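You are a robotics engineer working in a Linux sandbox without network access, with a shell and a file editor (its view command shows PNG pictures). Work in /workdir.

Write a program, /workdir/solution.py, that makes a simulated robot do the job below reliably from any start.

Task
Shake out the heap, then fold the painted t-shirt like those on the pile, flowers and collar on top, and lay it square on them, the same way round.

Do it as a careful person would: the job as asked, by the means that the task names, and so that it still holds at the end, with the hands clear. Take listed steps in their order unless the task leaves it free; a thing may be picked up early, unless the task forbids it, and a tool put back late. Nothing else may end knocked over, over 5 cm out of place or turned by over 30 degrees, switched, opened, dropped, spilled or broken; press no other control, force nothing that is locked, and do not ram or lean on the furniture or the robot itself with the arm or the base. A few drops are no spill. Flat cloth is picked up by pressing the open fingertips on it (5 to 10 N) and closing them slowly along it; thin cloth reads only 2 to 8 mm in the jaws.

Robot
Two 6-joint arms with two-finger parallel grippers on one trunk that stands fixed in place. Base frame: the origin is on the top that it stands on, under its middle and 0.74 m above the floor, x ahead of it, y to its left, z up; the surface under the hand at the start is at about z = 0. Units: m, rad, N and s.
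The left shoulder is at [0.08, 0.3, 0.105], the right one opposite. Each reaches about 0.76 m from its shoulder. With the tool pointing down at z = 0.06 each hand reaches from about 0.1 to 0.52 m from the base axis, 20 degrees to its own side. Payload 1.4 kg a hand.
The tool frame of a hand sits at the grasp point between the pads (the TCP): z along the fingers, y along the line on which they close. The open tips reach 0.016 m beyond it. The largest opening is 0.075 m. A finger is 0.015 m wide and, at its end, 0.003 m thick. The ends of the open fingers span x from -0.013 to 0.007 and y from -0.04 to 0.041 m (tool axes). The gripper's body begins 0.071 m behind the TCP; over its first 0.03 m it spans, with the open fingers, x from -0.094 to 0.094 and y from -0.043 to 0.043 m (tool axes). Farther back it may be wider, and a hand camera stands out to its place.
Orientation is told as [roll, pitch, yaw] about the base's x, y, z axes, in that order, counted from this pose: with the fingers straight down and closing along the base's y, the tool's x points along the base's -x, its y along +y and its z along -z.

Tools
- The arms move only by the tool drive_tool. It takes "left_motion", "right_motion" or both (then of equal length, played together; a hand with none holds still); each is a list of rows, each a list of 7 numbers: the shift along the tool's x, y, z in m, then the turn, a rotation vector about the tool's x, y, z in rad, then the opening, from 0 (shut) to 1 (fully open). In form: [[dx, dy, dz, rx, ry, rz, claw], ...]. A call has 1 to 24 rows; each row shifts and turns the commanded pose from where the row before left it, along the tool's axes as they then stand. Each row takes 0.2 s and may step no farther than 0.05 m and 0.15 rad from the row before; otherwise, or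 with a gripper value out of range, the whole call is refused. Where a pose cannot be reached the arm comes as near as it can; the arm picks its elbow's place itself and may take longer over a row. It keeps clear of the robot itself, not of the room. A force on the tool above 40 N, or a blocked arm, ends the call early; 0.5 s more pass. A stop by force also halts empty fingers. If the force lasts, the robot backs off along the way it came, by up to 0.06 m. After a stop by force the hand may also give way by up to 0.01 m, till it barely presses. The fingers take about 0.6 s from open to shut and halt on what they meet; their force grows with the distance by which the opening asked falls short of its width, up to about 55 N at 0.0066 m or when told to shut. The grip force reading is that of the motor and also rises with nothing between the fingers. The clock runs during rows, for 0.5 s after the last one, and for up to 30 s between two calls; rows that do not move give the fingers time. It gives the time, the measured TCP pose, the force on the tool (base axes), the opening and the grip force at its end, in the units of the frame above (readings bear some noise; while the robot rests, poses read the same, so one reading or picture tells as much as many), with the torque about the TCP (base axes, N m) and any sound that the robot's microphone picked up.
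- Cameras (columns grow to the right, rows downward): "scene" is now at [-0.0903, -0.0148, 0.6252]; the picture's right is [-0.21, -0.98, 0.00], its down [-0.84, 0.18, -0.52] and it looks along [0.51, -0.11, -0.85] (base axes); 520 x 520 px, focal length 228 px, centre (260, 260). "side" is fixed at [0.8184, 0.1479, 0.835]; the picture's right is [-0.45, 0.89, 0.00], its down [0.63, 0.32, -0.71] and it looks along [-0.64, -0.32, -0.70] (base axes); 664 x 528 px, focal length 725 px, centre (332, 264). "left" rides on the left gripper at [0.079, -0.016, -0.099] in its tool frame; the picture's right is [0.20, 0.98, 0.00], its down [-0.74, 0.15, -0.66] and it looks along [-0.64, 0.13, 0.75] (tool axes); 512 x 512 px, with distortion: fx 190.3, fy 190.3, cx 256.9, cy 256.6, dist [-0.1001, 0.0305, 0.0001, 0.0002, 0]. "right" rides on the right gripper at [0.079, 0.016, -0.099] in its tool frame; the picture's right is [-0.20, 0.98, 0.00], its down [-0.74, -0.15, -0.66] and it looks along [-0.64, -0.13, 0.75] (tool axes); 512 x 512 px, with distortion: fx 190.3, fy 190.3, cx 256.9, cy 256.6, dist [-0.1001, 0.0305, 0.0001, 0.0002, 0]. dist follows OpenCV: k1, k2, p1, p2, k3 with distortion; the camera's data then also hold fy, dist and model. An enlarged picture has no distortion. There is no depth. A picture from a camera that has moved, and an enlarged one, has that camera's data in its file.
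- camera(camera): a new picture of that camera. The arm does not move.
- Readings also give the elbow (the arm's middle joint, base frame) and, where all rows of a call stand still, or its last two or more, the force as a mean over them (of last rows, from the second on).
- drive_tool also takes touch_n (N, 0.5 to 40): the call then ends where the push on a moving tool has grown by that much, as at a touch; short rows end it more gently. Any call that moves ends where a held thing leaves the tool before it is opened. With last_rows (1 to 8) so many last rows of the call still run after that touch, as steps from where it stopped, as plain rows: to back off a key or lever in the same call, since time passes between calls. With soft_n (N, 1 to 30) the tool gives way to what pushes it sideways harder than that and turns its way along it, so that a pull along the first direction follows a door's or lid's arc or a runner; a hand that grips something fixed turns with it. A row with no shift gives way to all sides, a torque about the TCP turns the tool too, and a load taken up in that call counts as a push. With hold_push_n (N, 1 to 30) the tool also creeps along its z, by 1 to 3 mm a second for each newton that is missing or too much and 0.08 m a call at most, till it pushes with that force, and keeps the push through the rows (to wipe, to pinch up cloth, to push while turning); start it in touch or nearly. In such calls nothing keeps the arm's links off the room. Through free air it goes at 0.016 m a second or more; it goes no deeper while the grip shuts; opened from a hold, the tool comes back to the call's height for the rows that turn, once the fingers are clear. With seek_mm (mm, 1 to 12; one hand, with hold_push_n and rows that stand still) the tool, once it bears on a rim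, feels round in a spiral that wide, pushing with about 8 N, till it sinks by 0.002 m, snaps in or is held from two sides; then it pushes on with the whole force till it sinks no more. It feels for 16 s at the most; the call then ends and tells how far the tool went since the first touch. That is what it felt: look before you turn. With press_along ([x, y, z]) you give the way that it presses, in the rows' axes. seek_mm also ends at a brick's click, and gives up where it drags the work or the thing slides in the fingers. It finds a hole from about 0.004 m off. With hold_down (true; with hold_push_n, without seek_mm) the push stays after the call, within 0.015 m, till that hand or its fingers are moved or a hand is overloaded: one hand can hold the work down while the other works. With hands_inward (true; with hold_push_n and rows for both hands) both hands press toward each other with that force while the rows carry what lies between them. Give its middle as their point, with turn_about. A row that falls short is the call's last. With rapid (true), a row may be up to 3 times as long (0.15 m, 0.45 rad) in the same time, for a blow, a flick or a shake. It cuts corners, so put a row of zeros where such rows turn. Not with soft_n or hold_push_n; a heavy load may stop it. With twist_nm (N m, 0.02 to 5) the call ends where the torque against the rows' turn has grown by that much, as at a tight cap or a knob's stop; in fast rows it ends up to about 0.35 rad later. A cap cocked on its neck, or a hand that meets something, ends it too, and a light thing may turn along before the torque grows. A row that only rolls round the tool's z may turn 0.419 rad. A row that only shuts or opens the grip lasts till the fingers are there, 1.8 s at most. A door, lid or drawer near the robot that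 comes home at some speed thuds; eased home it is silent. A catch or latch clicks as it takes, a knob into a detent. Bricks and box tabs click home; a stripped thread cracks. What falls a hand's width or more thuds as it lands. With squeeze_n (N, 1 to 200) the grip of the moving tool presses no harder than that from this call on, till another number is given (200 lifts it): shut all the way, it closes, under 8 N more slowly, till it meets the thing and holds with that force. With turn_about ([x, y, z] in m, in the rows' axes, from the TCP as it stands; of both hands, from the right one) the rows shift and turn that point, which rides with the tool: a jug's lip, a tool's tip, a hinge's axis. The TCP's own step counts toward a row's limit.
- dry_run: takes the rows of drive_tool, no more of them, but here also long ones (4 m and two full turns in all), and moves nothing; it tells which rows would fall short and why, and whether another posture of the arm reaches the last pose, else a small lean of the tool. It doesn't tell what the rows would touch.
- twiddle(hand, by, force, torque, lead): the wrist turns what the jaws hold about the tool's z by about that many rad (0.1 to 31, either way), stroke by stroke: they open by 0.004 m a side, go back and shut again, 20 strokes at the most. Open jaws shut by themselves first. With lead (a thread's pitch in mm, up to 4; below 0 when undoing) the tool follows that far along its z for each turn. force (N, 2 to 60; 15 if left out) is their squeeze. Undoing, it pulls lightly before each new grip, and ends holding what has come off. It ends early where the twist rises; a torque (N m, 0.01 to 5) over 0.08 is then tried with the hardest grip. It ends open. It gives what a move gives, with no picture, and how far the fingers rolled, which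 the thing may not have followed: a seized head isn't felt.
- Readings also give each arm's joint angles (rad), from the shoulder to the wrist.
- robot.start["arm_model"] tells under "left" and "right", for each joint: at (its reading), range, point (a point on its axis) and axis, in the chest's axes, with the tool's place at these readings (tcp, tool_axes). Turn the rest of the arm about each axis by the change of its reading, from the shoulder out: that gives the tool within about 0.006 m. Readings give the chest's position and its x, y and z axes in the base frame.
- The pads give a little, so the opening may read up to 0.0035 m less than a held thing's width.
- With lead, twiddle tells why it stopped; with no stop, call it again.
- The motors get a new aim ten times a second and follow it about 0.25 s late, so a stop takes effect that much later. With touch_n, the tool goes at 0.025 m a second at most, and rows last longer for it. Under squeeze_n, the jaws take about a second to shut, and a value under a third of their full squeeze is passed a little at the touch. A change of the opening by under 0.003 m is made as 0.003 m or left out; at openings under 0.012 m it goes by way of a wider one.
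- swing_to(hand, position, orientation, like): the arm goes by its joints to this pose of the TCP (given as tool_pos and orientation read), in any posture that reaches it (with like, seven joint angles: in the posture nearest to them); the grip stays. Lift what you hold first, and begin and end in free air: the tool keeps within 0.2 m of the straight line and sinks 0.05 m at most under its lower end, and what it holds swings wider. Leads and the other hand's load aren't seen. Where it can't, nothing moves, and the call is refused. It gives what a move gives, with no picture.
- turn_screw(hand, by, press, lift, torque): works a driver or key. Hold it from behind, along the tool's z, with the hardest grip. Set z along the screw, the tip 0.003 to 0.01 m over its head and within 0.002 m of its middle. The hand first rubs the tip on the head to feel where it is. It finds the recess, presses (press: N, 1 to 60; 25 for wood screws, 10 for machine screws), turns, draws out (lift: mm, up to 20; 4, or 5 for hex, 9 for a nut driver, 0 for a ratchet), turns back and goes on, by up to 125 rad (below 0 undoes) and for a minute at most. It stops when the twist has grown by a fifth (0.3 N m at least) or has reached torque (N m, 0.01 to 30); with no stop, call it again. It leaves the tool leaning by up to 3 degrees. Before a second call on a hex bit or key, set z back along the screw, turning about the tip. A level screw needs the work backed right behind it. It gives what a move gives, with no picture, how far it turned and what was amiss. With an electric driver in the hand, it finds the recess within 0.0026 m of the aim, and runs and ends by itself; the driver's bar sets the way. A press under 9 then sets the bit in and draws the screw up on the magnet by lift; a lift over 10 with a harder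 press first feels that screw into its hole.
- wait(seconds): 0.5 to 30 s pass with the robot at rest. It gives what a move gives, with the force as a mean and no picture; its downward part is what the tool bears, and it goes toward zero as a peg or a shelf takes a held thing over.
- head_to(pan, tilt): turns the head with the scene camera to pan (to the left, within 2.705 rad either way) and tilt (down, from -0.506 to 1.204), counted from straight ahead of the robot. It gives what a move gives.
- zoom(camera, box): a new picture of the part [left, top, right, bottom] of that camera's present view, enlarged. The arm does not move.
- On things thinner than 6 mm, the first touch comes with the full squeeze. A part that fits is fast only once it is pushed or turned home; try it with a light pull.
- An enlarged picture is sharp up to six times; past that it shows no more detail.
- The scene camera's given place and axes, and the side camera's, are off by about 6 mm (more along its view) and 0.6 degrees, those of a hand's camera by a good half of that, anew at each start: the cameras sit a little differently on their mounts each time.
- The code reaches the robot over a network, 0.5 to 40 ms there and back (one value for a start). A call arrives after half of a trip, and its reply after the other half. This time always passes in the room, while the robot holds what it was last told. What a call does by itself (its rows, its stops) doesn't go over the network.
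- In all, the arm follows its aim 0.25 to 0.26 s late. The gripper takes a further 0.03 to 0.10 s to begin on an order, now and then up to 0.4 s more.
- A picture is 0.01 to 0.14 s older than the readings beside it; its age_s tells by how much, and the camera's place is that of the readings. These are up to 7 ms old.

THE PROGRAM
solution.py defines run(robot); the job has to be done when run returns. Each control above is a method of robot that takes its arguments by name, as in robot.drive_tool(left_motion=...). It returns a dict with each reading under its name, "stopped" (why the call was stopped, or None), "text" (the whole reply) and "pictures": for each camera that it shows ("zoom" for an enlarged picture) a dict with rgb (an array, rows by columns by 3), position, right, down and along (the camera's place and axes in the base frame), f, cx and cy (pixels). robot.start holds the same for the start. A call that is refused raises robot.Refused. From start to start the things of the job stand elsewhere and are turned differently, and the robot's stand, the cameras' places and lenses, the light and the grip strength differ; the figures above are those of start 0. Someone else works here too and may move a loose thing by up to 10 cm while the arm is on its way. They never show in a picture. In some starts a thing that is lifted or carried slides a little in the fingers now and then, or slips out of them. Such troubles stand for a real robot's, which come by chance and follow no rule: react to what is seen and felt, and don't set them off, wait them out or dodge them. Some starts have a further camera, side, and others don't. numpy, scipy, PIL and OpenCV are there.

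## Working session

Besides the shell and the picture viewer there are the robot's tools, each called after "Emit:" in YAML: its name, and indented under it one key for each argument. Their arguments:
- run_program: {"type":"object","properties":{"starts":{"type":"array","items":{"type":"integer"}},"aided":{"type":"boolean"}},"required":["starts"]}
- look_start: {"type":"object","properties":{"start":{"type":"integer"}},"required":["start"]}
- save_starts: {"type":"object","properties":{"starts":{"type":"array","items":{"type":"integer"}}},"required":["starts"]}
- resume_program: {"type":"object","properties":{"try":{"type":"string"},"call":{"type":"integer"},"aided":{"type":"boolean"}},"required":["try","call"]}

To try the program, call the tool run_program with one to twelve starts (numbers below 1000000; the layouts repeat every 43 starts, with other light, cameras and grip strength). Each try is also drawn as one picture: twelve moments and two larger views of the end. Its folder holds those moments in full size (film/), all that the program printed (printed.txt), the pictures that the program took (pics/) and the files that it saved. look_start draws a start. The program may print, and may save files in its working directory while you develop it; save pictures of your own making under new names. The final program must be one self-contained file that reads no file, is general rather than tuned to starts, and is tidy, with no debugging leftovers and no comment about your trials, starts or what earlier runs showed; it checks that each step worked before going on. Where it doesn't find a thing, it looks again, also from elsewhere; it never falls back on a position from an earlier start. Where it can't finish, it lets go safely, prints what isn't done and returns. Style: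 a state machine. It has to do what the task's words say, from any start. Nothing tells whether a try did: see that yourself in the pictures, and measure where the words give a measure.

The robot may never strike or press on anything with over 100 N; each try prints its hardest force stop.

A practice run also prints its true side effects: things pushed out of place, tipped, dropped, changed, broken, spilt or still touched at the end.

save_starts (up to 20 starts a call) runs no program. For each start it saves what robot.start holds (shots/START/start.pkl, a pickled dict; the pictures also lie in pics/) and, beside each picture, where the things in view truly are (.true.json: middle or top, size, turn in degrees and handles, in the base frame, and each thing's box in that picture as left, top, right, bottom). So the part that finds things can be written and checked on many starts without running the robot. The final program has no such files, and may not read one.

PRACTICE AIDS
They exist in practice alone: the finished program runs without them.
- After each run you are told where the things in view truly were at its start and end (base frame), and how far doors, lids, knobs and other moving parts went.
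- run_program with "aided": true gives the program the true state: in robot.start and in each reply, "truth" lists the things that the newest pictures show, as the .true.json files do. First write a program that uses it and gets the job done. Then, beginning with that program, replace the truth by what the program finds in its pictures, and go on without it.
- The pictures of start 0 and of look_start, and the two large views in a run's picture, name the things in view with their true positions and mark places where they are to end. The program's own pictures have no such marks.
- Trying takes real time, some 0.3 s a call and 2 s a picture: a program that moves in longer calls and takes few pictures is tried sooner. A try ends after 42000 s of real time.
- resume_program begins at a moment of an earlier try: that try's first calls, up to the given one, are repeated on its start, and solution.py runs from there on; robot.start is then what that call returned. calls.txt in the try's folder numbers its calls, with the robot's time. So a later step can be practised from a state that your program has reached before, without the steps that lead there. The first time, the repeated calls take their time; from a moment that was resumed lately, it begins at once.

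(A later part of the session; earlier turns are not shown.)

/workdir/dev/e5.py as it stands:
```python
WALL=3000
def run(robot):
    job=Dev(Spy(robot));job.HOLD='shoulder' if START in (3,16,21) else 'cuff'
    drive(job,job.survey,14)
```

```bash
cd /workdir/dev && wc -l p*.py hook.py e3.py e5.py fake.py && cat p1.py
```

```text
  254 p1.py
  349 p2.py
  276 p3.py
  203 p4.py
  185 p5.py
   31 hook.py
   54 e3.py
    4 e5.py
   33 fake.py
 1389 total
"""Shake out a t-shirt, fold it like those on the pile and lay it on them."""
import cv2
import numpy as np
from scipy import ndimage, sparse
from scipy.optimize import least_squares
from scipy.sparse.csgraph import dijkstra
from scipy.spatial.transform import Rotation

HANDS = ("left", "right")
OTHER = {"left": "right", "right": "left"}
SIDE = {"left": 1.0, "right": -1.0}
UP = np.array([0.0, 0.0, 1.0])


class Setback(Exception):
    """A step did not work; the state machine looks again and decides anew."""


# ---------------------------------------------------------------- geometry

def unit(v):
    return np.asarray(v, float) / max(np.linalg.norm(v), 1e-9)


def norm(v):
    return np.linalg.norm(v, axis=-1)


def across(v):
    return np.stack([-v[..., 1], v[..., 0]], -1)


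def heading(angle):
    return np.stack([np.cos(angle), np.sin(angle)], -1)


def bearing(v):
    return np.arctan2(v[..., 1], v[..., 0])


def spun(v, angle):
    return v * np.cos(angle)[..., None] + across(v) * np.sin(angle)[..., None]


def wrap(angle):
    return (angle + np.pi) % (2 * np.pi) - np.pi


def at(xy, z):
    xy = np.asarray(xy, float)
    return np.stack(np.broadcast_arrays(xy[..., 0], xy[..., 1], z), -1)


def turn(axis, angle):
    """Rotation matrices about the x (0), y (1) or z (2) axis."""
    angle = np.asarray(angle, float)
    i, j = (axis + 1) % 3, (axis + 2) % 3
    m = np.zeros(angle.shape + (3, 3))
    m[..., axis, axis] = 1
    m[..., i, i] = m[..., j, j] = np.cos(angle)
    m[..., j, i] = np.sin(angle)
    m[..., i, j] = -np.sin(angle)
    return m


def rotvec(start, end):
    return Rotation.from_matrix(start.T @ end).as_rotvec()


# -------------------------------------------------------------- kinematics
# Poses are those of the point between the fingertips.

DOWN = np.diag([-1.0, 1.0, -1.0])
BASE = {"left": np.array([0.06, 0.3]), "right": np.array([0.06, -0.3])}
SHOULDER = (0.02, 0.105)
UPPER_ARM, FOREARM, FOREARM_BEND, WRIST = 0.264, 0.2522, 0.2402, 0.074
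TIP = np.array([0.002, 0.0, 0.016])
WRIST_TO_TIP = np.array([0.044, 0.0, 0.1663]) + TIP
JOINT_LOW = np.array([-2.5, -1.536, 0.5, -1.536, -1.536, -2.059])
JOINT_HIGH = np.array([2.5, 2.059, 3.054, 1.536, 1.536, 2.059])
OPENING = 0.075


def inverse(hand, point, axes):
    """Joint angles for one pose or a stack of them; a straight elbow if too far."""
    wrist = point - axes @ WRIST_TO_TIP
    dx, dy = wrist[..., 0] - BASE[hand][0], wrist[..., 1] - BASE[hand][1]
    swing = np.arctan2(dy, dx)
    m = turn(2, -swing) @ axes
    pitch = (np.arctan2(m[..., 0, 2], m[..., 2, 2]) + 1.2) % (2 * np.pi) - 1.2
    out = np.hypot(dx, dy) - SHOULDER[0] - WRIST * np.sin(pitch)
    up = wrist[..., 2] - SHOULDER[1] - WRIST * np.cos(pitch)
    bend = np.arccos(np.clip((out ** 2 + up ** 2 - UPPER_ARM ** 2 - FOREARM ** 2)
                             / (2 * UPPER_ARM * FOREARM), -1, 1))
    shoulder = np.arctan2(out, up) - np.arctan2(FOREARM * np.sin(bend), UPPER_ARM + FOREARM * np.cos(bend))
    elbow = bend + FOREARM_BEND
    return np.stack([swing, shoulder, elbow, pitch - shoulder - elbow,
                     -np.arcsin(np.clip(m[..., 1, 2], -1, 1)),
                     np.arctan2(m[..., 1, 0], m[..., 1, 1])], -1)


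BALLS = np.array([0.095, 0.046, 0.035, 0.055, 0.05, 0.05, 0.04, 0.048, 0.035, 0.046, 0.05, 0.037, 0.015, 0.012])
POLE = np.array([[0.0, 0.0, 0.02], [-0.01, 0.0, 0.08], [-0.025, 0.0, 0.16], [-0.04, 0.0, 0.24], [-0.055, 0.0, 0.32]])
POLE_BALLS = np.array([0.085, 0.065, 0.055, 0.04, 0.035])


def forward(hand, q):
    """Fingertip point, tool axes and the middles of the balls that wrap the arm from foot to tip."""
    swing = q[..., 0]

    def link(length, angle):
        return length * np.stack([np.sin(angle) * np.cos(swing), np.sin(angle) * np.sin(swing), np.cos(angle)], -1)

    fore = q[..., 1] + q[..., 2]
    pitch = fore + q[..., 3]
    axes = turn(2, swing) @ turn(1, pitch) @ turn(0, q[..., 4]) @ turn(2, q[..., 5])
    shoulder = at(BASE[hand], SHOULDER[1]) + link(SHOULDER[0], np.pi / 2 + 0 * swing)
    elbow = shoulder + link(UPPER_ARM, q[..., 1])
    hump = elbow + link(0.04, fore - np.pi / 2)
    end = elbow + link(FOREARM, fore - FOREARM_BEND)
    wrist = end + link(WRIST, pitch)
    tip = wrist + axes @ WRIST_TO_TIP
    balls = [at(BASE[hand], 0.02) + 0 * tip, shoulder, (2 * shoulder + elbow) / 3, (shoulder + 2 * elbow) / 3,
             hump, (2 * hump + end) / 3, (hump + 2 * end) / 3, end, wrist, wrist + link(0.04, pitch - np.pi / 2),
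             tip + axes @ [-0.048, 0, -0.11], tip + axes @ [-0.017, 0, -0.056],
             tip + axes @ [0.077, -0.016 * SIDE[hand], -0.115], tip + axes @ [0, 0, -0.006]]
    return tip, axes, np.stack(balls, -2)


def gap(these, their_radii, those, radii):
    """The least gap between two sets of balls."""
    return (norm(these[..., :, None, :] - those[..., None, :, :]) - their_radii[:, None] - radii).min((-1, -2))


def crowding(left, right):
    """By how much the two arms in these poses come too near each other."""
    balls = [forward(hand, inverse(hand, *pose))[2] for hand, pose in zip(HANDS, (left, right))]
    return (0.03 - gap(balls[0], BALLS, balls[1], BALLS)).clip(0)


class Room:
    """The table top as four edges, and the walls that stand along some of them."""
    SHELF_DEPTH, SHELF_HEIGHT = 0.115, 0.435

    def __init__(self, normals, offsets, walled):
        self.normals, self.offsets, self.walled = normals, offsets, walled
        self.hemmed_in = {hand: self.from_walls(BASE[hand]) < 0.25 for hand in HANDS}

    def from_walls(self, xy):
        return (self.offsets - xy @ self.normals.T)[..., self.walled].min(-1, initial=1.0)

    def inside(self, xy):
        """How far points lie inside the table's edges."""
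        return (self.offsets - np.asarray(xy)[..., :2] @ self.normals.T).min(-1)

    def clearance(self, balls):
        """The least gap between the arm and a wall, or a shelf that the wall may carry."""
        apart = self.offsets[self.walled] - balls[..., 4:, :2] @ self.normals[self.walled].T
        beside, below = apart - self.SHELF_DEPTH, self.SHELF_HEIGHT - balls[..., 4:, 2:]
        shelf = np.where((beside > 0) & (below > 0), np.hypot(beside, below), np.maximum(beside, below))
        return (np.minimum(apart - 0.02, shelf) - BALLS[4:, None]).min((-1, -2), initial=1.0)

    def fault(self, hand, point, axes):
        """Zero where the arm can take a pose in safety, else a measure of what is amiss."""
        q = inverse(hand, point, axes)
        tip, _, balls = forward(hand, q)
        limits = np.maximum(JOINT_LOW + 0.05 - q, q - JOINT_HIGH + 0.05).clip(0).sum(-1)
        limits += self.hemmed_in[hand] * (-q[..., 1]).clip(0)
        low = (BALLS[4:-1] - 0.005 - balls[..., 4:-1, 2]).clip(0).max(-1)
        own = np.minimum(gap(balls[..., 7:, :], BALLS[7:], balls[..., :4, :], BALLS[:4]) - 0.015,
                         gap(balls[..., 4:, :], BALLS[4:], POLE, POLE_BALLS) - 0.005)
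        outward = point[..., :2] - BASE[hand]
        folded = (0.07 - ((balls[..., 8, :2] - BASE[hand]) * outward).sum(-1) / (norm(outward) + 1e-6)).clip(0)
        return (folded + 0.3 * limits + (norm(tip - point) - 1e-4).clip(0) + low
                + 2 * (0.02 - self.clearance(balls)).clip(0) + (-own).clip(0) + (0.13 - norm(outward)).clip(0))

    def lean(self, hand, point, angles):
        """The attitude leant in or out as little as lets the arm reach the point, and the fault left."""
        angles = np.clip(angles, [-1.2, -1.3, -1.9], [2.2, 1.3, 1.9])
        if self.fault(hand, point, tool_axes(hand, point, angles)) == 0:
            return angles, 0.0
        options = np.tile(angles, (90, 1))
        options[:, 0] = np.linspace(-0.8, 2.0, 90)
        faults = self.fault(hand, point, tool_axes(hand, point, options))
        best = np.argmin(faults * 200 + np.abs(options[:, 0] - angles[0]))
        return options[best], faults[best]

    def lean_along(self, hand, points, angles):
        """The attitudes along a way, leant smoothly in or out where reach and walls demand it."""
        if self.fault(hand, points, tool_axes(hand, points, angles))[1:].max() < 1e-3:
            return angles
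        leans = np.arange(-20, 21) * 0.04
        options = angles[:, None] + leans[:, None] * [1, 0, 0]
        costs = 200 * self.fault(hand, points[:, None], tool_axes(hand, points[:, None], options)) + np.abs(leans)
        costs[0, leans != 0] = np.inf
        costs[-1] *= 20
        change = np.abs(leans[:, None] - leans)
        change = np.where(change < 0.13, 10 * change ** 2, np.inf)
        for i in range(1, len(costs)):
            costs[i] += (costs[i - 1] + change).min(1)
        picks = [costs[-1].argmin()]
        for row in costs[-2::-1]:
            picks.append((row + change[picks[-1]]).argmin())
        return options[np.arange(len(points)), picks[::-1]]


def tool_axes(hand, point, angles):
    """Tool axes from an attitude: outward tilt, sideways tilt and roll in the arm's own plane."""
    angles = np.asarray(angles, float)
    return (turn(2, bearing(np.asarray(point)[..., :2] - BASE[hand])) @ turn(1, np.pi - angles[..., 0])
            @ turn(0, angles[..., 1]) @ turn(2, angles[..., 2]))


def attitude(hand, point, axes):
    m = turn(2, -bearing(np.asarray(point)[..., :2] - BASE[hand])) @ axes
    return np.stack([np.arctan2(m[..., 0, 2], -m[..., 2, 2]), -np.arcsin(np.clip(m[..., 1, 2], -1, 1)),
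                     np.arctan2(m[..., 1, 0], m[..., 1, 1])], -1)


class Reach:
    """A table of how hard it is for each hand to bring its fingertips to a point."""
    LOW, STEP, SHAPE = np.array([-0.06, -0.57, 0.0]), np.array([0.025, 0.025, 0.06]), (33, 47, 12)

    def __init__(self, room):
        self.points = points = self.LOW + self.STEP * np.moveaxis(np.indices(self.SHAPE), 0, -1)
        self.costs = {}
        for hand in HANDS:
            costs = np.full(self.SHAPE, 10.0)
            for tilt in np.arange(-0.64, 1.9, 0.08):
                axes = tool_axes(hand, points, [tilt, 0, 0])
                awkward = 1.5 * (abs(tilt) - 0.3 - 4 * points[..., 2]).clip(0)
                hopeful = (costs > awkward) & (inverse(hand, points, axes)[..., 3] < JOINT_HIGH[3])
                faults = room.fault(hand, points[hopeful], axes[hopeful])
                costs[hopeful] = np.minimum(costs[hopeful], awkward[hopeful] + 100 * faults)
            self.costs[hand] = costs

    def cost(self, hand, points):
        cells = np.moveaxis((points - self.LOW) / self.STEP, -1, 0)
        return ndimage.map_coordinates(self.costs[hand], cells.reshape(3, -1), order=1, cval=10).reshape(cells.shape[1:])

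    def route(self, hand, start, goal):
        """A few points by which the hand gets round what is in its way, well above the table where it can."""
        points, numbers = self.points.reshape(-1, 3), np.arange(np.prod(self.SHAPE)).reshape(self.SHAPE)
        tolls = 1 + 10 * self.costs[hand].ravel() + 10 * (points[:, 2] < 0.03) + 0.5 * (points[:, 2] < 0.09)
        padded = np.pad(numbers, 1, mode="edge")
        here = np.tile(numbers.ravel(), 27)
        there = np.concatenate([padded[i:, j:, k:][tuple(map(slice, self.SHAPE))].ravel() for i, j, k in np.ndindex(3, 3, 3)])
        graph = sparse.csr_matrix((norm(points[here] - points[there]) * (tolls[here] + tolls[there]), (here, there)))
        first, last = (np.argmin(norm(points - end) + 0.003 * tolls) for end in (start, goal))
        ahead = dijkstra(graph, indices=last, return_predecessors=True)[1]
        path = [first]
        while path[-1] != last:
            path.append(ahead[path[-1]])
        return ndimage.uniform_filter1d(points[path], 3, axis=0, mode="nearest")[1:-1:3]
```

```bash
cd /workdir/dev && cat p2.py
```

```text
# ------------------------------------------------------------------ vision

class Grid:
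    """A view from straight above: rows run against x, columns against y."""

    def __init__(self, x_range, y_range, step):
        self.step = step
        self.corner = np.array([x_range[1], y_range[1]])
        rows, cols = np.mgrid[:round((x_range[1] - x_range[0]) / step), :round((y_range[1] - y_range[0]) / step)]
        self.xy = self.corner - step * np.stack([rows, cols], -1)
        self.shape = rows.shape

    def cell(self, xy):
        return (self.corner - np.asarray(xy)[..., :2]) / self.step

    def sample(self, image, xy):
        cell = np.moveaxis(self.cell(xy), -1, 0)
        flat = ndimage.map_coordinates(image.astype(np.float32, copy=False), cell.reshape(2, -1), order=1, mode="nearest")
        return flat.reshape(cell.shape[1:])

    def fill(self, polygon):
        mask = np.zeros(self.shape, np.uint8)
        cv2.fillPoly(mask, [np.round(self.cell(polygon)[:, ::-1] * 16).astype(np.int32)], 1, shift=4)
        return mask > 0

    def depth(self, mask):
        """Signed distance to the mask's rim, positive inside."""
        inner, outer = (cv2.distanceTransform(m.astype(np.uint8), cv2.DIST_L2, 5) for m in (mask, ~mask))
        return np.where(mask, inner - 0.5, 0.5 - outer).clip(-1e3, 1e3) * np.float32(self.step)

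    def outline(self, mask):
        """The largest outer contour, counterclockwise from above."""
        contours = cv2.findContours(mask.astype(np.uint8), cv2.RETR_EXTERNAL, cv2.CHAIN_APPROX_NONE)[0]
        return self.corner - self.step * max(contours, key=cv2.contourArea)[:, 0, ::-1]

    def area(self, mask):
        return mask.sum() * self.step ** 2


def project(picture, points, error=np.zeros(6)):
    """Pixels of points; error is the turn and shift of the camera on its mount."""
    d = (points - picture["position"] - error[3:]) @ Rotation.from_rotvec(error[:3]).as_matrix()
    depth = np.maximum(d @ picture["along"], 1e-3)
    return np.stack([d @ picture["right"] / depth * picture["f"] + picture["cx"],
                     d @ picture["down"] / depth * picture["f"] + picture["cy"]], -1)


def top_view(picture, grid, z=0.0, error=np.zeros(6)):
    """The picture laid on a level plane, and where on that plane it shows anything."""
    pixels = project(picture, np.dstack([grid.xy, np.full(grid.shape, z)]), error).astype(np.float32)
    height, width = picture["rgb"].shape[:2]
    seen = ((pixels > 0) & (pixels < [width - 1, height - 1])).all(-1)
    return cv2.remap(picture["rgb"], pixels, None, cv2.INTER_LINEAR, borderMode=cv2.BORDER_REPLICATE), seen


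def hues(rgb, blur=1.0):
    """Blueness and greenness, which shade does not change."""
    red, green, blue = np.moveaxis(np.log(cv2.GaussianBlur(rgb.astype(np.float32), (0, 0), blur) + 8), -1, 0)
    return blue - red, green - (blue + red) / 2


def blobs(mask, least):
    """The connected parts of at least so many cells, the largest first."""
    count, labels, stats, _ = cv2.connectedComponentsWithStats(mask.astype(np.uint8))
    order = 1 + np.argsort(-stats[1:, cv2.CC_STAT_AREA])
    return [labels == i for i in order if stats[i, cv2.CC_STAT_AREA] >= least]


def morph(mask, operation, radius):
    kernel = cv2.getStructuringElement(cv2.MORPH_ELLIPSE, (2 * radius + 1, 2 * radius + 1))
    return cv2.morphologyEx(mask.astype(np.uint8), operation, kernel) > 0


def find_table(picture):
    """The room around the table, and the blueness of the table top in this light."""
    grid = Grid((-0.6, 1.2), (-1.0, 1.0), 0.006)
    rgb, seen = top_view(picture, grid)
    blue, green = hues(rgb, 1.5)
    x, y = np.moveaxis(grid.xy, -1, 0)
    near = seen & (np.abs(x - 0.08) < 0.1) & (np.abs(y) < 0.18) & (blue < np.median(blue[seen]) + 0.15)
    near &= rgb[..., 1] > 0.7 * np.median(rgb[..., 1][near])
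    table_blue = np.median(blue[near])
    blue, green = blue - table_blue, green - np.median(green[near])
    lit = seen & (rgb[..., 1] > 0.6 * np.median(rgb[..., 1][near])) & (blue < 0.12)
    votes = np.where((blue > -0.09) & (green > -0.028), 1.0, -1.0)[lit][::3]
    points = grid.xy[lit][::3]

    def rectangle(angle):
        normals = np.array([heading(angle + k * np.pi / 2) for k in range(4)])
        spans, offsets, steps = points @ normals.T, np.full(4, 0.3), np.arange(0, 1.2, 0.005)
        for k in list(range(4)) * 2:
            within = (np.delete(spans - offsets, k, 1) < 0).all(1)
            gain = np.cumsum(np.histogram(spans[within, k], steps, weights=votes[within])[0])
            offsets[k] = steps[1 + np.argmax(gain)]
        return votes[(spans < offsets).all(1)].sum(), angle, normals, offsets

    rough = max(map(rectangle, np.radians(np.arange(0, 90, 5))), key=lambda r: r[0])[1]
    normals, offsets = max(map(rectangle, rough + np.radians(np.arange(-3, 3.1, 0.5))), key=lambda r: r[0])[2:]
    beyond = grid.xy @ normals.T - offsets
    walled = np.zeros(4, bool)
    for k in range(4):
        strip = (beyond[..., k] > 0.02) & (beyond[..., k] < 0.1) & (np.delete(beyond, k, -1) < 0).all(-1)
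        floor = (blue[strip & seen] < -0.1).sum()
        shown = (strip & seen).sum()
        walled[k] = floor <= 0.15 * shown and (shown > 0.1 * strip.sum() or normals[k, 0] > -0.3)
    return Room(normals, offsets, walled), table_blue


def find_fingertip(picture, tip, pointing):
    """The pixel where the shut fingers end, as a sharp dark wedge near the given point; None if unclear."""
    expected = project(picture, tip)
    way = unit(expected - project(picture, tip - 0.05 * pointing))
    millimetre = np.array([way, across(way)]) * 0.001 * picture["f"] / norm(tip - picture["position"])
    pixels = expected + np.moveaxis(np.mgrid[-50:50:0.5, -50:50:0.5], 0, -1) @ millimetre
    light = np.log(cv2.GaussianBlur(picture["rgb"].max(2).astype(np.float32), (0, 0), 1.5) + 8)
    light = cv2.remap(light, pixels.astype(np.float32), None, cv2.INTER_LINEAR, borderMode=cv2.BORDER_REPLICATE)

    def beside(ahead, aside):
        return light[44 + 2 * ahead:156 + 2 * ahead, 44 + 2 * aside:156 + 2 * aside]

    inside = np.max([beside(-1, 0), beside(-3, -1), beside(-3, 1), beside(-6, 0), beside(-12, 0), beside(-20, 0)], 0)
    ahead = np.min([beside(2, 0), beside(2, -4), beside(2, 4), beside(6, 0)], 0)
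    flanks = np.min([beside(-2, -10), beside(-2, 10), beside(-7, -14), beside(-7, 14)], 0)
    contrast = np.minimum(ahead, flanks + 0.1) - inside
    if contrast.max() < 0.22:
        return None
    row, col = 44 + np.array(np.unravel_index(contrast.argmax(), contrast.shape))
    slope = np.gradient(light[row - 8:row - 3].mean(0))
    edges = col - 24 + np.argmin(slope[col - 24:col]), col + np.argmax(slope[col:col + 24])
    return pixels[row, sum(edges) // 2] if 8 < edges[1] - edges[0] < 30 else None


class Eye:
    """The scene camera, which looks at the table through enlarged pictures."""
    GRID = Grid((-0.16, 0.86), (-0.62, 0.62), 0.002)

    def __init__(self, robot):
        self.robot = robot
        self.error = np.zeros(6)
        self.face(0.0, 0.98)
        self.room, self.table_blue = find_table(self.whole)

    def face(self, pan, tilt):
        self.robot.head_to(pan=pan, tilt=tilt)
        self.whole = self.robot.camera(camera="scene")["pictures"]["scene"]

    def close_up(self, points):
        """An enlarged picture that holds all the points."""
        pixels = project(self.whole, np.asarray(points), self.error)
        size = np.array(self.whole["rgb"].shape[1::-1])
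        half = np.minimum(np.ptp(pixels, axis=0).max() / 2 + 2, size / 2)
        middle = np.clip((pixels.min(0) + pixels.max(0)) / 2, half, size - half)
        box = [float(v) for v in (*(middle - half), *(middle + half))]
        return self.robot.zoom(camera="scene", box=box)["pictures"]["zoom"]

    def uncovered(self, points, balls, radii):
        """By what angle points stand clear of the balls in the picture."""
        rays, rims = points - self.whole["position"], balls - self.whole["position"]
        cosines = (rays / norm(rays)[..., None]) @ (rims / norm(rims)[:, None]).T
        return (np.arccos(cosines.clip(-1, 1)) - radii / norm(rims)).min(-1)

    def view(self, middle=(0.33, 0.0), radius=0.5):
        ring = [at(np.asarray(middle) + radius * heading(a), 0) for a in np.arange(12) * np.pi / 6]
        return View(self, self.close_up(ring))

    def sees_flowers(self, points):
        """Whether there is yellow paint about the points."""
        picture = self.close_up(points)
        columns, rows = project(picture, points, self.error).T
        blue, green = (ndimage.map_coordinates(hue, [rows, columns], order=1) for hue in hues(picture["rgb"]))
        blue -= self.table_blue
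        return np.mean((blue < -0.25) & (green > 0.08)) > 0.01 and np.mean(blue > 0.47) > 0.5

    def onto_table(self, points):
        """Where raised points seem to lie on the table."""
        camera = self.whole["position"] + self.error[3:]
        return (camera + (points - camera) * camera[2] / (camera[2] - points[..., 2:]))[..., :2]

    def at_height(self, xy, z):
        """Where things at a height are that seem to lie on the table at xy."""
        camera = self.whole["position"] + self.error[3:]
        return camera[:2] + (xy - camera[:2]) * (1 - z / camera[2])


class View:
    """One picture laid on the table, split into cloth and painted flowers."""

    def __init__(self, eye, picture):
        self.grid, self.picture = eye.GRID, picture
        self.rgb, self.seen = top_view(picture, self.grid, 0.0, eye.error)
        blue, green = hues(self.rgb, 0.7)
        blue -= eye.table_blue
        cloth = morph(self.seen & (blue > 0.47), cv2.MORPH_OPEN, 1)
        self.yellow = self.seen & (blue < -0.25) & (green > 0.08) & morph(cloth, cv2.MORPH_DILATE, 6)
        self.cloth = ndimage.binary_fill_holes(morph(cloth | self.yellow, cv2.MORPH_CLOSE, 2))


class Pile:
    """The folded shirts: a box whose own y axis points to the collar."""
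    HEIGHT = 0.042

    def __init__(self, eye, view):
        self.eye = eye
        fits = []
        for part in blobs(view.cloth, 5000):
            flowers = eye.at_height(view.grid.xy[part & view.yellow], self.HEIGHT)
            if len(flowers) > 100:
                fits.append((*self.fit(view.grid, part), flowers))
        if not fits or min(fit[0] for fit in fits) > 0.007:
            raise Setback("the pile is not to be seen")
        _, (x, y, angle, width, length), flowers = min(fits, key=lambda fit: fit[0])
        if width > length:
            angle, width, length = angle + np.pi / 2, length, width
        self.middle, self.size = np.array([x, y]), np.array([width, length]) + 0.012
        self.angle = angle + np.pi * ((flowers.mean(0) - self.middle) @ across(heading(angle)) > 0)
        self.flowers = (flowers[::len(flowers) // 80] - self.middle) @ self.axes

    @property
    def axes(self):
        return turn(2, self.angle)[:2, :2]

    def shadow(self, x, y, angle, width, length, heights=(0.022, 0.032)):
        """Where the box's eight corners seem to lie on the table."""
        corners = np.array([[1, 1], [-1, 1], [-1, -1], [1, -1]]) * [width / 2, length / 2] @ turn(2, angle)[:2, :2].T + [x, y]
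        return np.vstack([self.eye.onto_table(at(corners, z)) for z in heights])

    def fit(self, grid, part):
        rim = grid.outline(part)[::3]
        (x, y), (width, length), degrees = cv2.minAreaRect(self.eye.at_height(rim, self.HEIGHT / 2).astype(np.float32))

        def misfit(box):
            ways = np.array([heading(box[2] + k * np.pi / 2) for k in range(4)])
            return (rim @ ways.T - (self.shadow(*box) @ ways.T).max(0)).max(1)

        box = least_squares(misfit, [x, y, np.radians(degrees), width, length], loss="cauchy", f_scale=0.002, max_nfev=25).x
        return np.abs(misfit(box)).mean(), box

    def follow(self, view):
        """Find the pile again by its flowers, in case it has been moved; gives the share of them that shows."""
        yellow = cv2.GaussianBlur(view.yellow.astype(np.float32), (0, 0), 1.0)

        def shown(poses):
            flowers = poses[:, None, :2] + spun(self.flowers, poses[:, 2:])
            return view.grid.sample(yellow, self.eye.onto_table(at(flowers, self.HEIGHT))).mean(1)

        pose = np.r_[self.middle, self.angle]
        searches = [np.mgrid[-0.009:0.01:0.0015, -0.009:0.01:0.0015, -0.1:0.11:0.025]]
        if shown(pose[None])[0] < 0.55:
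            searches.insert(0, np.mgrid[-0.128:0.13:0.008, -0.128:0.13:0.008, -0.6:0.61:0.15])
        for steps in searches:
            poses = pose + steps.reshape(3, -1).T
            shares = shown(poses)
            pose = poses[shares.argmax()]
        if shares.max() > 0.6:
            self.middle, self.angle = pose[:2], pose[2]
        return shares.max()

    def mask(self, grid):
        points = self.shadow(*self.middle, self.angle, *(self.size + 0.014), (0.0, 0.036))
        return grid.fill(cv2.convexHull(points.astype(np.float32))[:, 0])

    def distance(self, xy):
        """How far points lie from the pile; below zero on it."""
        return (np.abs((np.asarray(xy)[..., :2] - self.middle) @ self.axes) - self.size / 2).max(-1)


class Lie:
    """How the shirt lies: its flat pattern, placed on the table and folded over along one line at most.

    The pattern's x runs across the shirt and its y from the hem up to the collar.
    """
    SPOTS = {"nape": (0.0, -0.015), "neck": (0.054, 0.0), "shoulder": (0.145, -0.032), "cuff": (0.25, -0.1),
             "undercuff": (0.2, -0.185), "armpit": (0.16, -0.165), "hem": (0.16, -0.43)}
    INWARD = {"shoulder": (-0.44, -0.9), "cuff": (-0.96, -0.27), "hem": (-0.71, 0.71)}
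    OUTLINE = np.array([*SPOTS.values(), *[(-x, y) for x, y in SPOTS.values()][:0:-1]])
    GRID = Grid((-0.5, 0.5), (-0.7, 0.3), 0.004)
    DEPTH = GRID.depth(GRID.fill(OUTLINE)) - 0.002
    RIM = GRID.outline(DEPTH > 0)[::6]

    def __init__(self, grid, mask, corners):
        rim = grid.outline(mask)
        self.rim = rim[np.linspace(0, len(rim) - 1, 90).astype(int)]
        self.grid, self.depth = grid, grid.depth(mask)
        hull = cv2.approxPolyDP(cv2.convexHull(rim.astype(np.float32)), 0.008, True)[:, 0]
        edges = np.roll(hull, -1, 0) - hull
        lines = [(bearing(-across(e)), (rim @ unit(-across(e))).max() - 0.004) for e in edges[np.argsort(-norm(edges))[:4]]]
        guesses = []
        for point, inward, _ in corners[:6]:
            for i in (3, 4, 6, -3, -4, -6):
                before, tip, after = self.OUTLINE[[i - 1, i, i + 1]]
                angle = bearing(inward) - bearing(unit(before - tip) + unit(after - tip))
                guesses += [(*(point - spun(tip, angle)), angle, *line) for line in [(0.0, 2.0), *lines]]
        fits = np.array(guesses or [(*rim[0], 0.0, 0.0, 2.0)])
        for count in (len(fits), len(fits), 60, 60, 20, 20, 20, 8, 8, 8, 8, 8):
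            gaps = self.gaps(fits[:count, None] + 0.003 * np.eye(6, 5, -1))
            slopes = (gaps[:, 1:] - gaps[:, :1]) / 0.003
            weighted = slopes / (1 + (gaps[:, :1] / (0.03 if count > 20 else 0.008)) ** 2)
            fits = fits[:count] - np.linalg.solve(weighted @ slopes.swapaxes(1, 2) + np.diag([0.3, 0.3, 0.02, 0.02, 0.3]),
                                                  weighted @ gaps[:, 0, :, None])[..., 0]
            misfits = np.abs(self.gaps(fits)).clip(0, 0.04).mean(-1)
            fits = fits[np.argsort(misfits)]
        self.fit, self.misfit = fits[0], misfits.min()

    @staticmethod
    def beyond(fit, xy):
        """How far points of the table lie beyond the fold, and their mirror images."""
        normal = heading(fit[..., 3:4])
        over = (xy * normal).sum(-1) - fit[..., 4:5]
        return over, xy - 2 * over[..., None] * normal

    @classmethod
    def placed(cls, fit, points):
        """Where points of the pattern lie on the table."""
        xy = spun(points, fit[..., 2:3]) + fit[..., None, :2]
        over, mirrored = cls.beyond(fit, xy)
        return np.where(over[..., None] > 0, mirrored, xy)

    @classmethod
    def within(cls, fit, xy):
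        """How deep points of the table lie in the unfolded pattern."""
        return cls.GRID.sample(cls.DEPTH, spun(xy - fit[..., None, :2], -fit[..., 2:3]))

    def gaps(self, fit):
        """How far the seen outline is from the model's, and the model's rim outside the seen cloth."""
        over, mirrored = self.beyond(fit, self.rim)
        inside = np.minimum(np.maximum(self.within(fit, self.rim), self.within(fit, mirrored)), -over)
        return np.concatenate([inside, self.grid.sample(self.depth, self.placed(fit, self.RIM)).clip(None, 0)], -1)

    def unfolded(self, point):
        return spun(point, self.fit[2]) + self.fit[:2]

    def turned_over(self, point):
        return self.beyond(self.fit, self.unfolded(point)[None])[0][0] > 0

    def lies_free(self, point):
        """Whether a point of the pattern has no other layer over or under it."""
        over, mirrored = self.beyond(self.fit, self.unfolded(point)[None])
        return abs(over[0]) < 0.05 or self.within(self.fit, mirrored)[0] < -0.012

    def side_fold(self):
        """The side (1 or -1) that is folded over about as far as on the pile, or None."""
        normal = heading(self.fit[3] - self.fit[2])
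        offset = self.fit[4] - heading(self.fit[3]) @ self.fit[:2]
        if abs(normal[0]) < 0.9:
            return None
        places = (offset - normal[1] * np.array([0.0, -0.43])) / normal[0]
        return np.sign(places[0]) if np.abs(np.abs(places) - 0.092).max() < 0.03 else None
```

```bash
cd /workdir/dev && cat p3.py
```

```text
# ------------------------------------------------------------------ motion

def leg(step=0.048, rows=1, curved=False, **goals):
    """A stretch of way, straight or curved round the arm's foot.

    Each hand's goal is (point, axes, jaw), with None for no change.
    """
    return step, rows, curved, goals


class Arms:
    """Both arms, commanded by where their fingertips are to be."""

    def __init__(self, robot, eye):
        self.robot, self.room, self.reach = robot, eye.room, Reach(eye.room)
        self.reply = robot.start
        self.error = {hand: np.zeros(9) for hand in HANDS}
        self.sent = {hand: self.reading(hand) for hand in HANDS}
        self.wish = {hand: self.sent[hand][1] for hand in HANDS}
        self.jaw = {hand: OPENING for hand in HANDS}
        self.rests = {hand: self.find_rest(hand, eye) for hand in HANDS}

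    def find_rest(self, hand, eye):
        """A pose in which the arm hides the least of the table from the scene camera."""
        swing, radius, z = np.mgrid[-1.3:0.35:0.1, 0.22:0.58:0.04, 0.1:0.17:0.06].reshape(3, -1)
        points = at(BASE[hand] + radius[:, None] * heading(-SIDE[hand] * swing), z)
        axes = tool_axes(hand, points, np.outer(2 * z + 3 * (radius - 0.38).clip(0), [1, 0, 0]))
        balls = forward(hand, inverse(hand, points, axes))[2]
        table = at(np.mgrid[0.1:0.72:0.04, -0.4:0.45:0.04].reshape(2, -1).T, 0)
        table = table[self.room.inside(table) > 0]
        costs = (np.array([(eye.uncovered(table, each, BALLS) < 0.02).mean() for each in balls]) + 10 * self.room.fault(hand, points, axes)
                 + 2 * (0.035 - self.room.clearance(balls)).clip(0) + 0.03 * norm(points - self.sent[hand][0]))
        return points[costs.argmin()], axes[costs.argmin()]

    def reading(self, hand):
        roll, pitch, yaw = self.reply[hand + "_orientation"]
        axes = turn(2, yaw) @ turn(1, pitch) @ turn(0, roll) @ DOWN
        return np.array(self.reply[hand + "_tool_pos"]) + axes @ TIP, axes

    @staticmethod
    def corrected(hand, pose, error):
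        """The true pose behind a reading, given offsets of the joints and a shift."""
        tip, axes, _ = forward(hand, inverse(hand, *pose) + error[:6])
        return tip + error[6:], axes

    def uncorrected(self, hand, point, axes):
        error = self.error[hand]
        return forward(hand, inverse(hand, point - error[6:], axes) - error[:6])[:2]

    def pose(self, hand):
        return self.corrected(hand, self.reading(hand), self.error[hand])

    def aim(self, hand):
        return self.corrected(hand, self.sent[hand], self.error[hand])

    def balls(self, hand):
        return forward(hand, inverse(hand, *self.pose(hand)))[2]

    def width(self, hand):
        return self.reply[hand + "_grip_width"]

    def trace(self, legs):
        """Each hand's way in small steps of point, attitude and jaw; its last wish for axes; where the legs end."""
        ways = {}
        for hand in HANDS:
            point, axes = self.aim(hand)
            ways[hand] = [np.r_[point, attitude(hand, point, axes), self.jaw[hand]]]
        wishes, marks = dict(self.wish), [0]
        for _, _, curved, goals in legs:
            ends = {hand: way[-1].copy() for hand, way in ways.items()}
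            for hand, (point, wish, jaw) in goals.items():
                end = ends[hand]
                end[:3], end[6] = end[:3] if point is None else point, end[6] if jaw is None else jaw
                if point is not None or wish is not None:
                    wishes[hand] = wishes[hand] if wish is None else wish
                    angles = attitude(hand, end[:3], wishes[hand])
                    if wish is None:
                        angles[2] = end[5] + wrap(angles[2] - end[5])
                    end[3:6] = self.room.lean(hand, end[:3], angles)[0]
            count = 1 + int(max(max(norm((ends[hand] - way[-1])[:3]) / 0.02, norm((ends[hand] - way[-1])[3:6]) / 0.12)
                                for hand, way in ways.items()))
            for hand, way in ways.items():
                steps = np.linspace(way[-1], ends[hand], count + 1)
                if curved:
                    outward = steps[[0, -1], :2] - BASE[hand]
                    swing, radius = np.linspace(*np.c_[bearing(outward), norm(outward)], count + 1).T
                    steps[:, :2] = BASE[hand] + radius[:, None] * heading(swing)
                way.extend(steps[1:])
            marks.append(marks[-1] + count)
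        return {hand: np.array(way) for hand, way in ways.items()}, wishes, marks

    def plan(self, legs, unchecked=0):
        """The poses of each moving hand row by row, the last wishes for axes, and the worst fault on the way."""
        ways, wishes, marks = self.trace(legs)
        moving = [hand for hand in HANDS if any(hand in each[-1] for each in legs)]
        for hand in moving:
            ways[hand][:, 3:6] = self.room.lean_along(hand, ways[hand][:, :3], ways[hand][:, 3:6])
        poses = {hand: (way[:, :3], tool_axes(hand, way[:, :3], way[:, 3:6])) for hand, way in ways.items()}
        faults = [self.room.fault(hand, *poses[hand]) for hand in moving] + [crowding(poses["left"], poses["right"])]
        shifts = np.max([norm(np.diff(points, axis=0)) for points, _ in poses.values()], 0)
        turns = np.max([Rotation.from_matrix(axes[:-1].swapaxes(1, 2) @ axes[1:]).magnitude() for _, axes in poses.values()], 0)
        grace = (1.3 - np.r_[0, np.cumsum(shifts)] / 0.2).clip(0, 1)
        fault = max((each - each[0] * grace)[marks[unchecked]:].max() for each in faults)
        stations = []
        for (step, count, _, _), first, last in zip(legs, marks, marks[1:]):
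            times = np.maximum(np.maximum(shifts / step, turns / (0.3 if step > 0.05 else 0.14))[first:last], 1e-6)
            times = np.r_[0, np.cumsum(times)]
            count = max(count, int(np.ceil(times[-1] - 0.03)))
            stations += list(np.interp(np.linspace(0, times[-1], count + 1)[1:], times, np.arange(first, last + 1)))
        rows = {hand: np.array([np.interp(stations, np.arange(len(column)), column) for column in ways[hand].T]).T for hand in moving}
        return ({hand: [(row[:3], tool_axes(hand, row[:3], row[3:6]), row[6]) for row in rows[hand]] for hand in moving},
                wishes, fault)

    def rows(self, ways, most_shift, most_turn):
        """Relative rows for drive_tool; a step that is too long is cut up."""
        rows = {hand: [] for hand in ways}
        last = {hand: (self.sent[hand][0] - self.sent[hand][1] @ TIP, self.sent[hand][1]) for hand in ways}
        for poses in zip(*ways.values()):
            goals = {hand: (point - axes @ TIP, axes, jaw) for hand, (point, axes, jaw) in zip(ways, poses)}
            parts = int(max(max(norm(goals[hand][0] - last[hand][0]) / most_shift,
                                norm(rotvec(last[hand][1], goals[hand][1])) / most_turn) for hand in ways)) + 1
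            for hand, (point, axes, jaw) in goals.items():
                shift, spin = (point - last[hand][0]) / parts, rotvec(last[hand][1], axes) / parts
                frame = last[hand][1]
                for _ in range(parts):
                    rows[hand].append([float(v) for v in (*(frame.T @ shift), *spin, np.clip(jaw / OPENING, 0, 1))])
                    frame = frame @ Rotation.from_rotvec(spin).as_matrix()
                last[hand] = point, axes
        return rows

    def move(self, *legs, **options):
        self.move_best([legs], **options)

    def move_best(self, routes, **options):
        """Play the first clear one of the routes, else the best if it is nearly clear."""
        plans = []
        for legs in routes:
            plans.append((*self.plan(legs), any(each[0] > 0.05 for each in legs)))
            if plans[-1][2] < 0.004:
                break
        ways, wishes, fault, rapid = min(plans, key=lambda plan: plan[2])
        if fault > 0.02:
            raise Setback("the arms have no clear way")
        ways = {hand: [(*self.uncorrected(hand, point, axes), jaw) for point, axes, jaw in way]
                for hand, way in ways.items()}
        rows = self.rows(ways, *((0.149, 0.449) if rapid else (0.0499, 0.149)))
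        self.wish = wishes
        if rapid:
            options["rapid"] = True
        for first in range(0, max(map(len, rows.values())), 24):
            part = {hand + "_motion": rows[hand][first:first + 24] for hand in rows}
            self.reply = self.robot.drive_tool(**part, **options)
            short = [hand for hand in ways if hand + " hand out of reach" in self.reply["text"]]
            if self.reply["stopped"] or (short and first + 24 < len(rows[short[0]])):
                for hand in ways:
                    self.sent[hand], self.jaw[hand] = self.reading(hand), part[hand + "_motion"][-1][6] * OPENING
                raise Setback(self.reply["stopped"] or "a hand fell short")
        for hand, way in ways.items():
            self.sent[hand], self.jaw[hand] = self.reading(hand) if short else way[-1][:2], way[-1][2]
        if any(norm(self.sent[hand][0] - way[-1][0]) > 0.05 for hand, way in ways.items()):
            raise Setback("a hand fell short")

    def give(self, hand, pose):
        """How far the soft joints let the fingertips rise for each newton from below."""
        q = inverse(hand, *pose)
        levers = (forward(hand, q + 0.01 * np.eye(6))[0][:, 2] - forward(hand, q)[0][2]) / 0.01
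        return levers ** 2 @ (1 / np.array([80.0, 80.0, 80.0, 10.0, 10.0, 10.0]))

    def pinch_options(self, hand, point, closing, slack=0.3):
        """Axes with both fingertips level and closing near a direction, the best first, and their costs."""
        swerve, flip, tilt = (a.ravel() for a in np.meshgrid(
            np.radians(np.arange(-90, 90, 10)), [0, np.pi], np.radians(np.arange(-54, 55, 6))))
        axes = turn(2, bearing(closing) - np.pi / 2 + swerve + flip) @ turn(1, tilt) @ DOWN
        faults = self.room.fault(hand, point, axes) + self.room.fault(hand, point + 0.03 * UP, axes)
        roll = attitude(hand, point, axes)[:, 2]
        costs = 1000 * faults + 0.1 * (swerve / slack) ** 2 + 2 * tilt ** 2 + 0.1 * roll ** 2 + 100 * (np.abs(roll) > 1.85)
        order = np.argsort(costs)
        return axes[order], costs[order]

    def travel(self, **goals):
        """Go through free air to goals, coming from above where there is room for that."""
        def arch(hands, height):
            heres = {hand: self.aim(hand)[0] for hand in hands}
            lifts = {hand: (at(here, height), None, None) for hand, here in heres.items() if here[2] < height - 0.02}
            overs = {hand: (at(goals[hand][0], max(height, goals[hand][0][2])), *goals[hand][1:]) for hand in hands}
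            downs = {hand: goals[hand] for hand in hands if goals[hand][0][2] < height}
            return [each for each in (leg(0.07, **lifts), leg(0.08, curved=True, **overs), leg(0.03, **downs)) if each[-1]]

        def detour(hand):
            points = self.reach.route(hand, self.aim(hand)[0], goals[hand][0])
            return [*[leg(0.06, **{hand: (point, tool_axes(hand, point, np.zeros(3)), goals[hand][2])}) for point in points],
                    leg(0.03, **{hand: goals[hand]})]

        def routes():
            yield arch(goals, 0.09)
            yield arch(goals, 0.06)
            if len(goals) == 2:
                yield from (arch([first], 0.09) + arch([OTHER[first]], 0.09) for first in HANDS)
            detours = [detour(hand) for hand in goals]
            yield from (sum(detours[::order], []) for order in (1, -1))

        self.move_best(routes())

    def park(self, *hands):
        """Take hands out of the scene camera's view of the table."""
        goals = {hand: (*self.rests[hand], None) for hand in hands or HANDS if norm(self.aim(hand)[0] - self.rests[hand][0]) > 0.04}
        if goals:
            self.travel(**goals)


def calibrate(arms, eye):
    """Show the fingertips over free spots of the table, touch them, and fit the arms' and the camera's errors."""
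    grid, room = eye.GRID, eye.room
    sights, touches = [], []
    for hand in HANDS:
        options = []
        for xy in np.mgrid[0.16:0.6:0.035, -0.3:0.31:0.035].reshape(2, -1).T:
            point = at(xy, 0.04)
            angles, fault = room.lean(hand, point, np.zeros(3))
            if fault > 0 or abs(angles[0]) > 0.5 or room.inside(xy) < 0.05:
                continue
            axes = tool_axes(hand, point, angles + np.outer([-0.9, -0.45, 0, 0.45, 0.9], UP))
            poses = {hand: (point, axes), OTHER[hand]: arms.aim(OTHER[hand])}
            faults = room.fault(hand, point, axes) + room.fault(hand, at(xy, 0), axes) + crowding(poses["left"], poses["right"])
            radii = BALLS + 0.035 * (np.arange(14) == 10) + 0.015 * (np.arange(14) == 12)
            margins = [min(eye.uncovered(point, np.delete(balls, [11, 13], 0), np.delete(radii, [11, 13])),
                           eye.uncovered(point, arms.balls(OTHER[hand]), BALLS))
                       for balls in forward(hand, inverse(hand, point, axes))[2]] - 100 * faults
            if margins.max() > 0.02:
                options.append((point, axes[margins.argmax()]))
        tried, wanted = [], len(sights) + 6
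        while len(sights) < wanted and len(tried) < 9:
            free = -grid.depth(eye.view().cloth)
            options = [(point, axes) for point, axes in options if grid.sample(free, point) > 0.05]
            if not options:
                break
            apart = [min([norm(point - t) for t in tried], default=-norm(point - [0.3, 0, 0])) for point, _ in options]
            point, axes = options.pop(int(np.argmax(apart)))
            tried.append(point)
            try:
                arms.travel(**{hand: (point, axes, 0.0)})
                pose = arms.reading(hand)
                picture = eye.close_up([pose[0] + 0.07 * at(heading(k * np.pi / 2), 0) for k in range(4)])
                pixel = find_fingertip(picture, pose[0], pose[1][:, 2])
                if pixel is not None:
                    sights.append((hand, pose, picture, pixel))
                arms.move(leg(0.008, **{hand: (at(point, -0.008 - 4 * arms.give(hand, pose)), None, None)}))
                touches.append((hand, arms.reading(hand)))
            except Setback:
                continue
        arms.park(hand)
    fit_errors(arms, eye, sights, touches)
    return sights, touches


def fit_errors(arms, eye, sights, touches):
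    spread = np.array([0.01] * 3 + [0.006] * 3 + ([0.015, 0.015, 0.02, 0.04, 0.04, 0.03] + [0.003] * 3) * 2)

    def misfit(x):
        errors = dict(zip(HANDS, x[6:].reshape(2, 9)))
        gaps = [Arms.corrected(hand, pose, errors[hand])[0][2] for hand, pose in touches]
        for hand, pose, picture, pixel in sights:
            point, _ = Arms.corrected(hand, pose, errors[hand])
            gaps += list((project(picture, point, x[:6]) - pixel) * norm(point - picture["position"]) / picture["f"])
        return np.array(gaps) / 0.002

    def soft(x):
        gaps = misfit(x * spread)
        return np.r_[gaps / (1 + (gaps / 2.5) ** 2) ** 0.35, x]

    x = least_squares(soft, np.zeros(24), max_nfev=12).x * spread
    eye.error = x[:6]
    arms.error = dict(zip(HANDS, x[6:].reshape(2, 9)))
    return misfit(x) * 2
```

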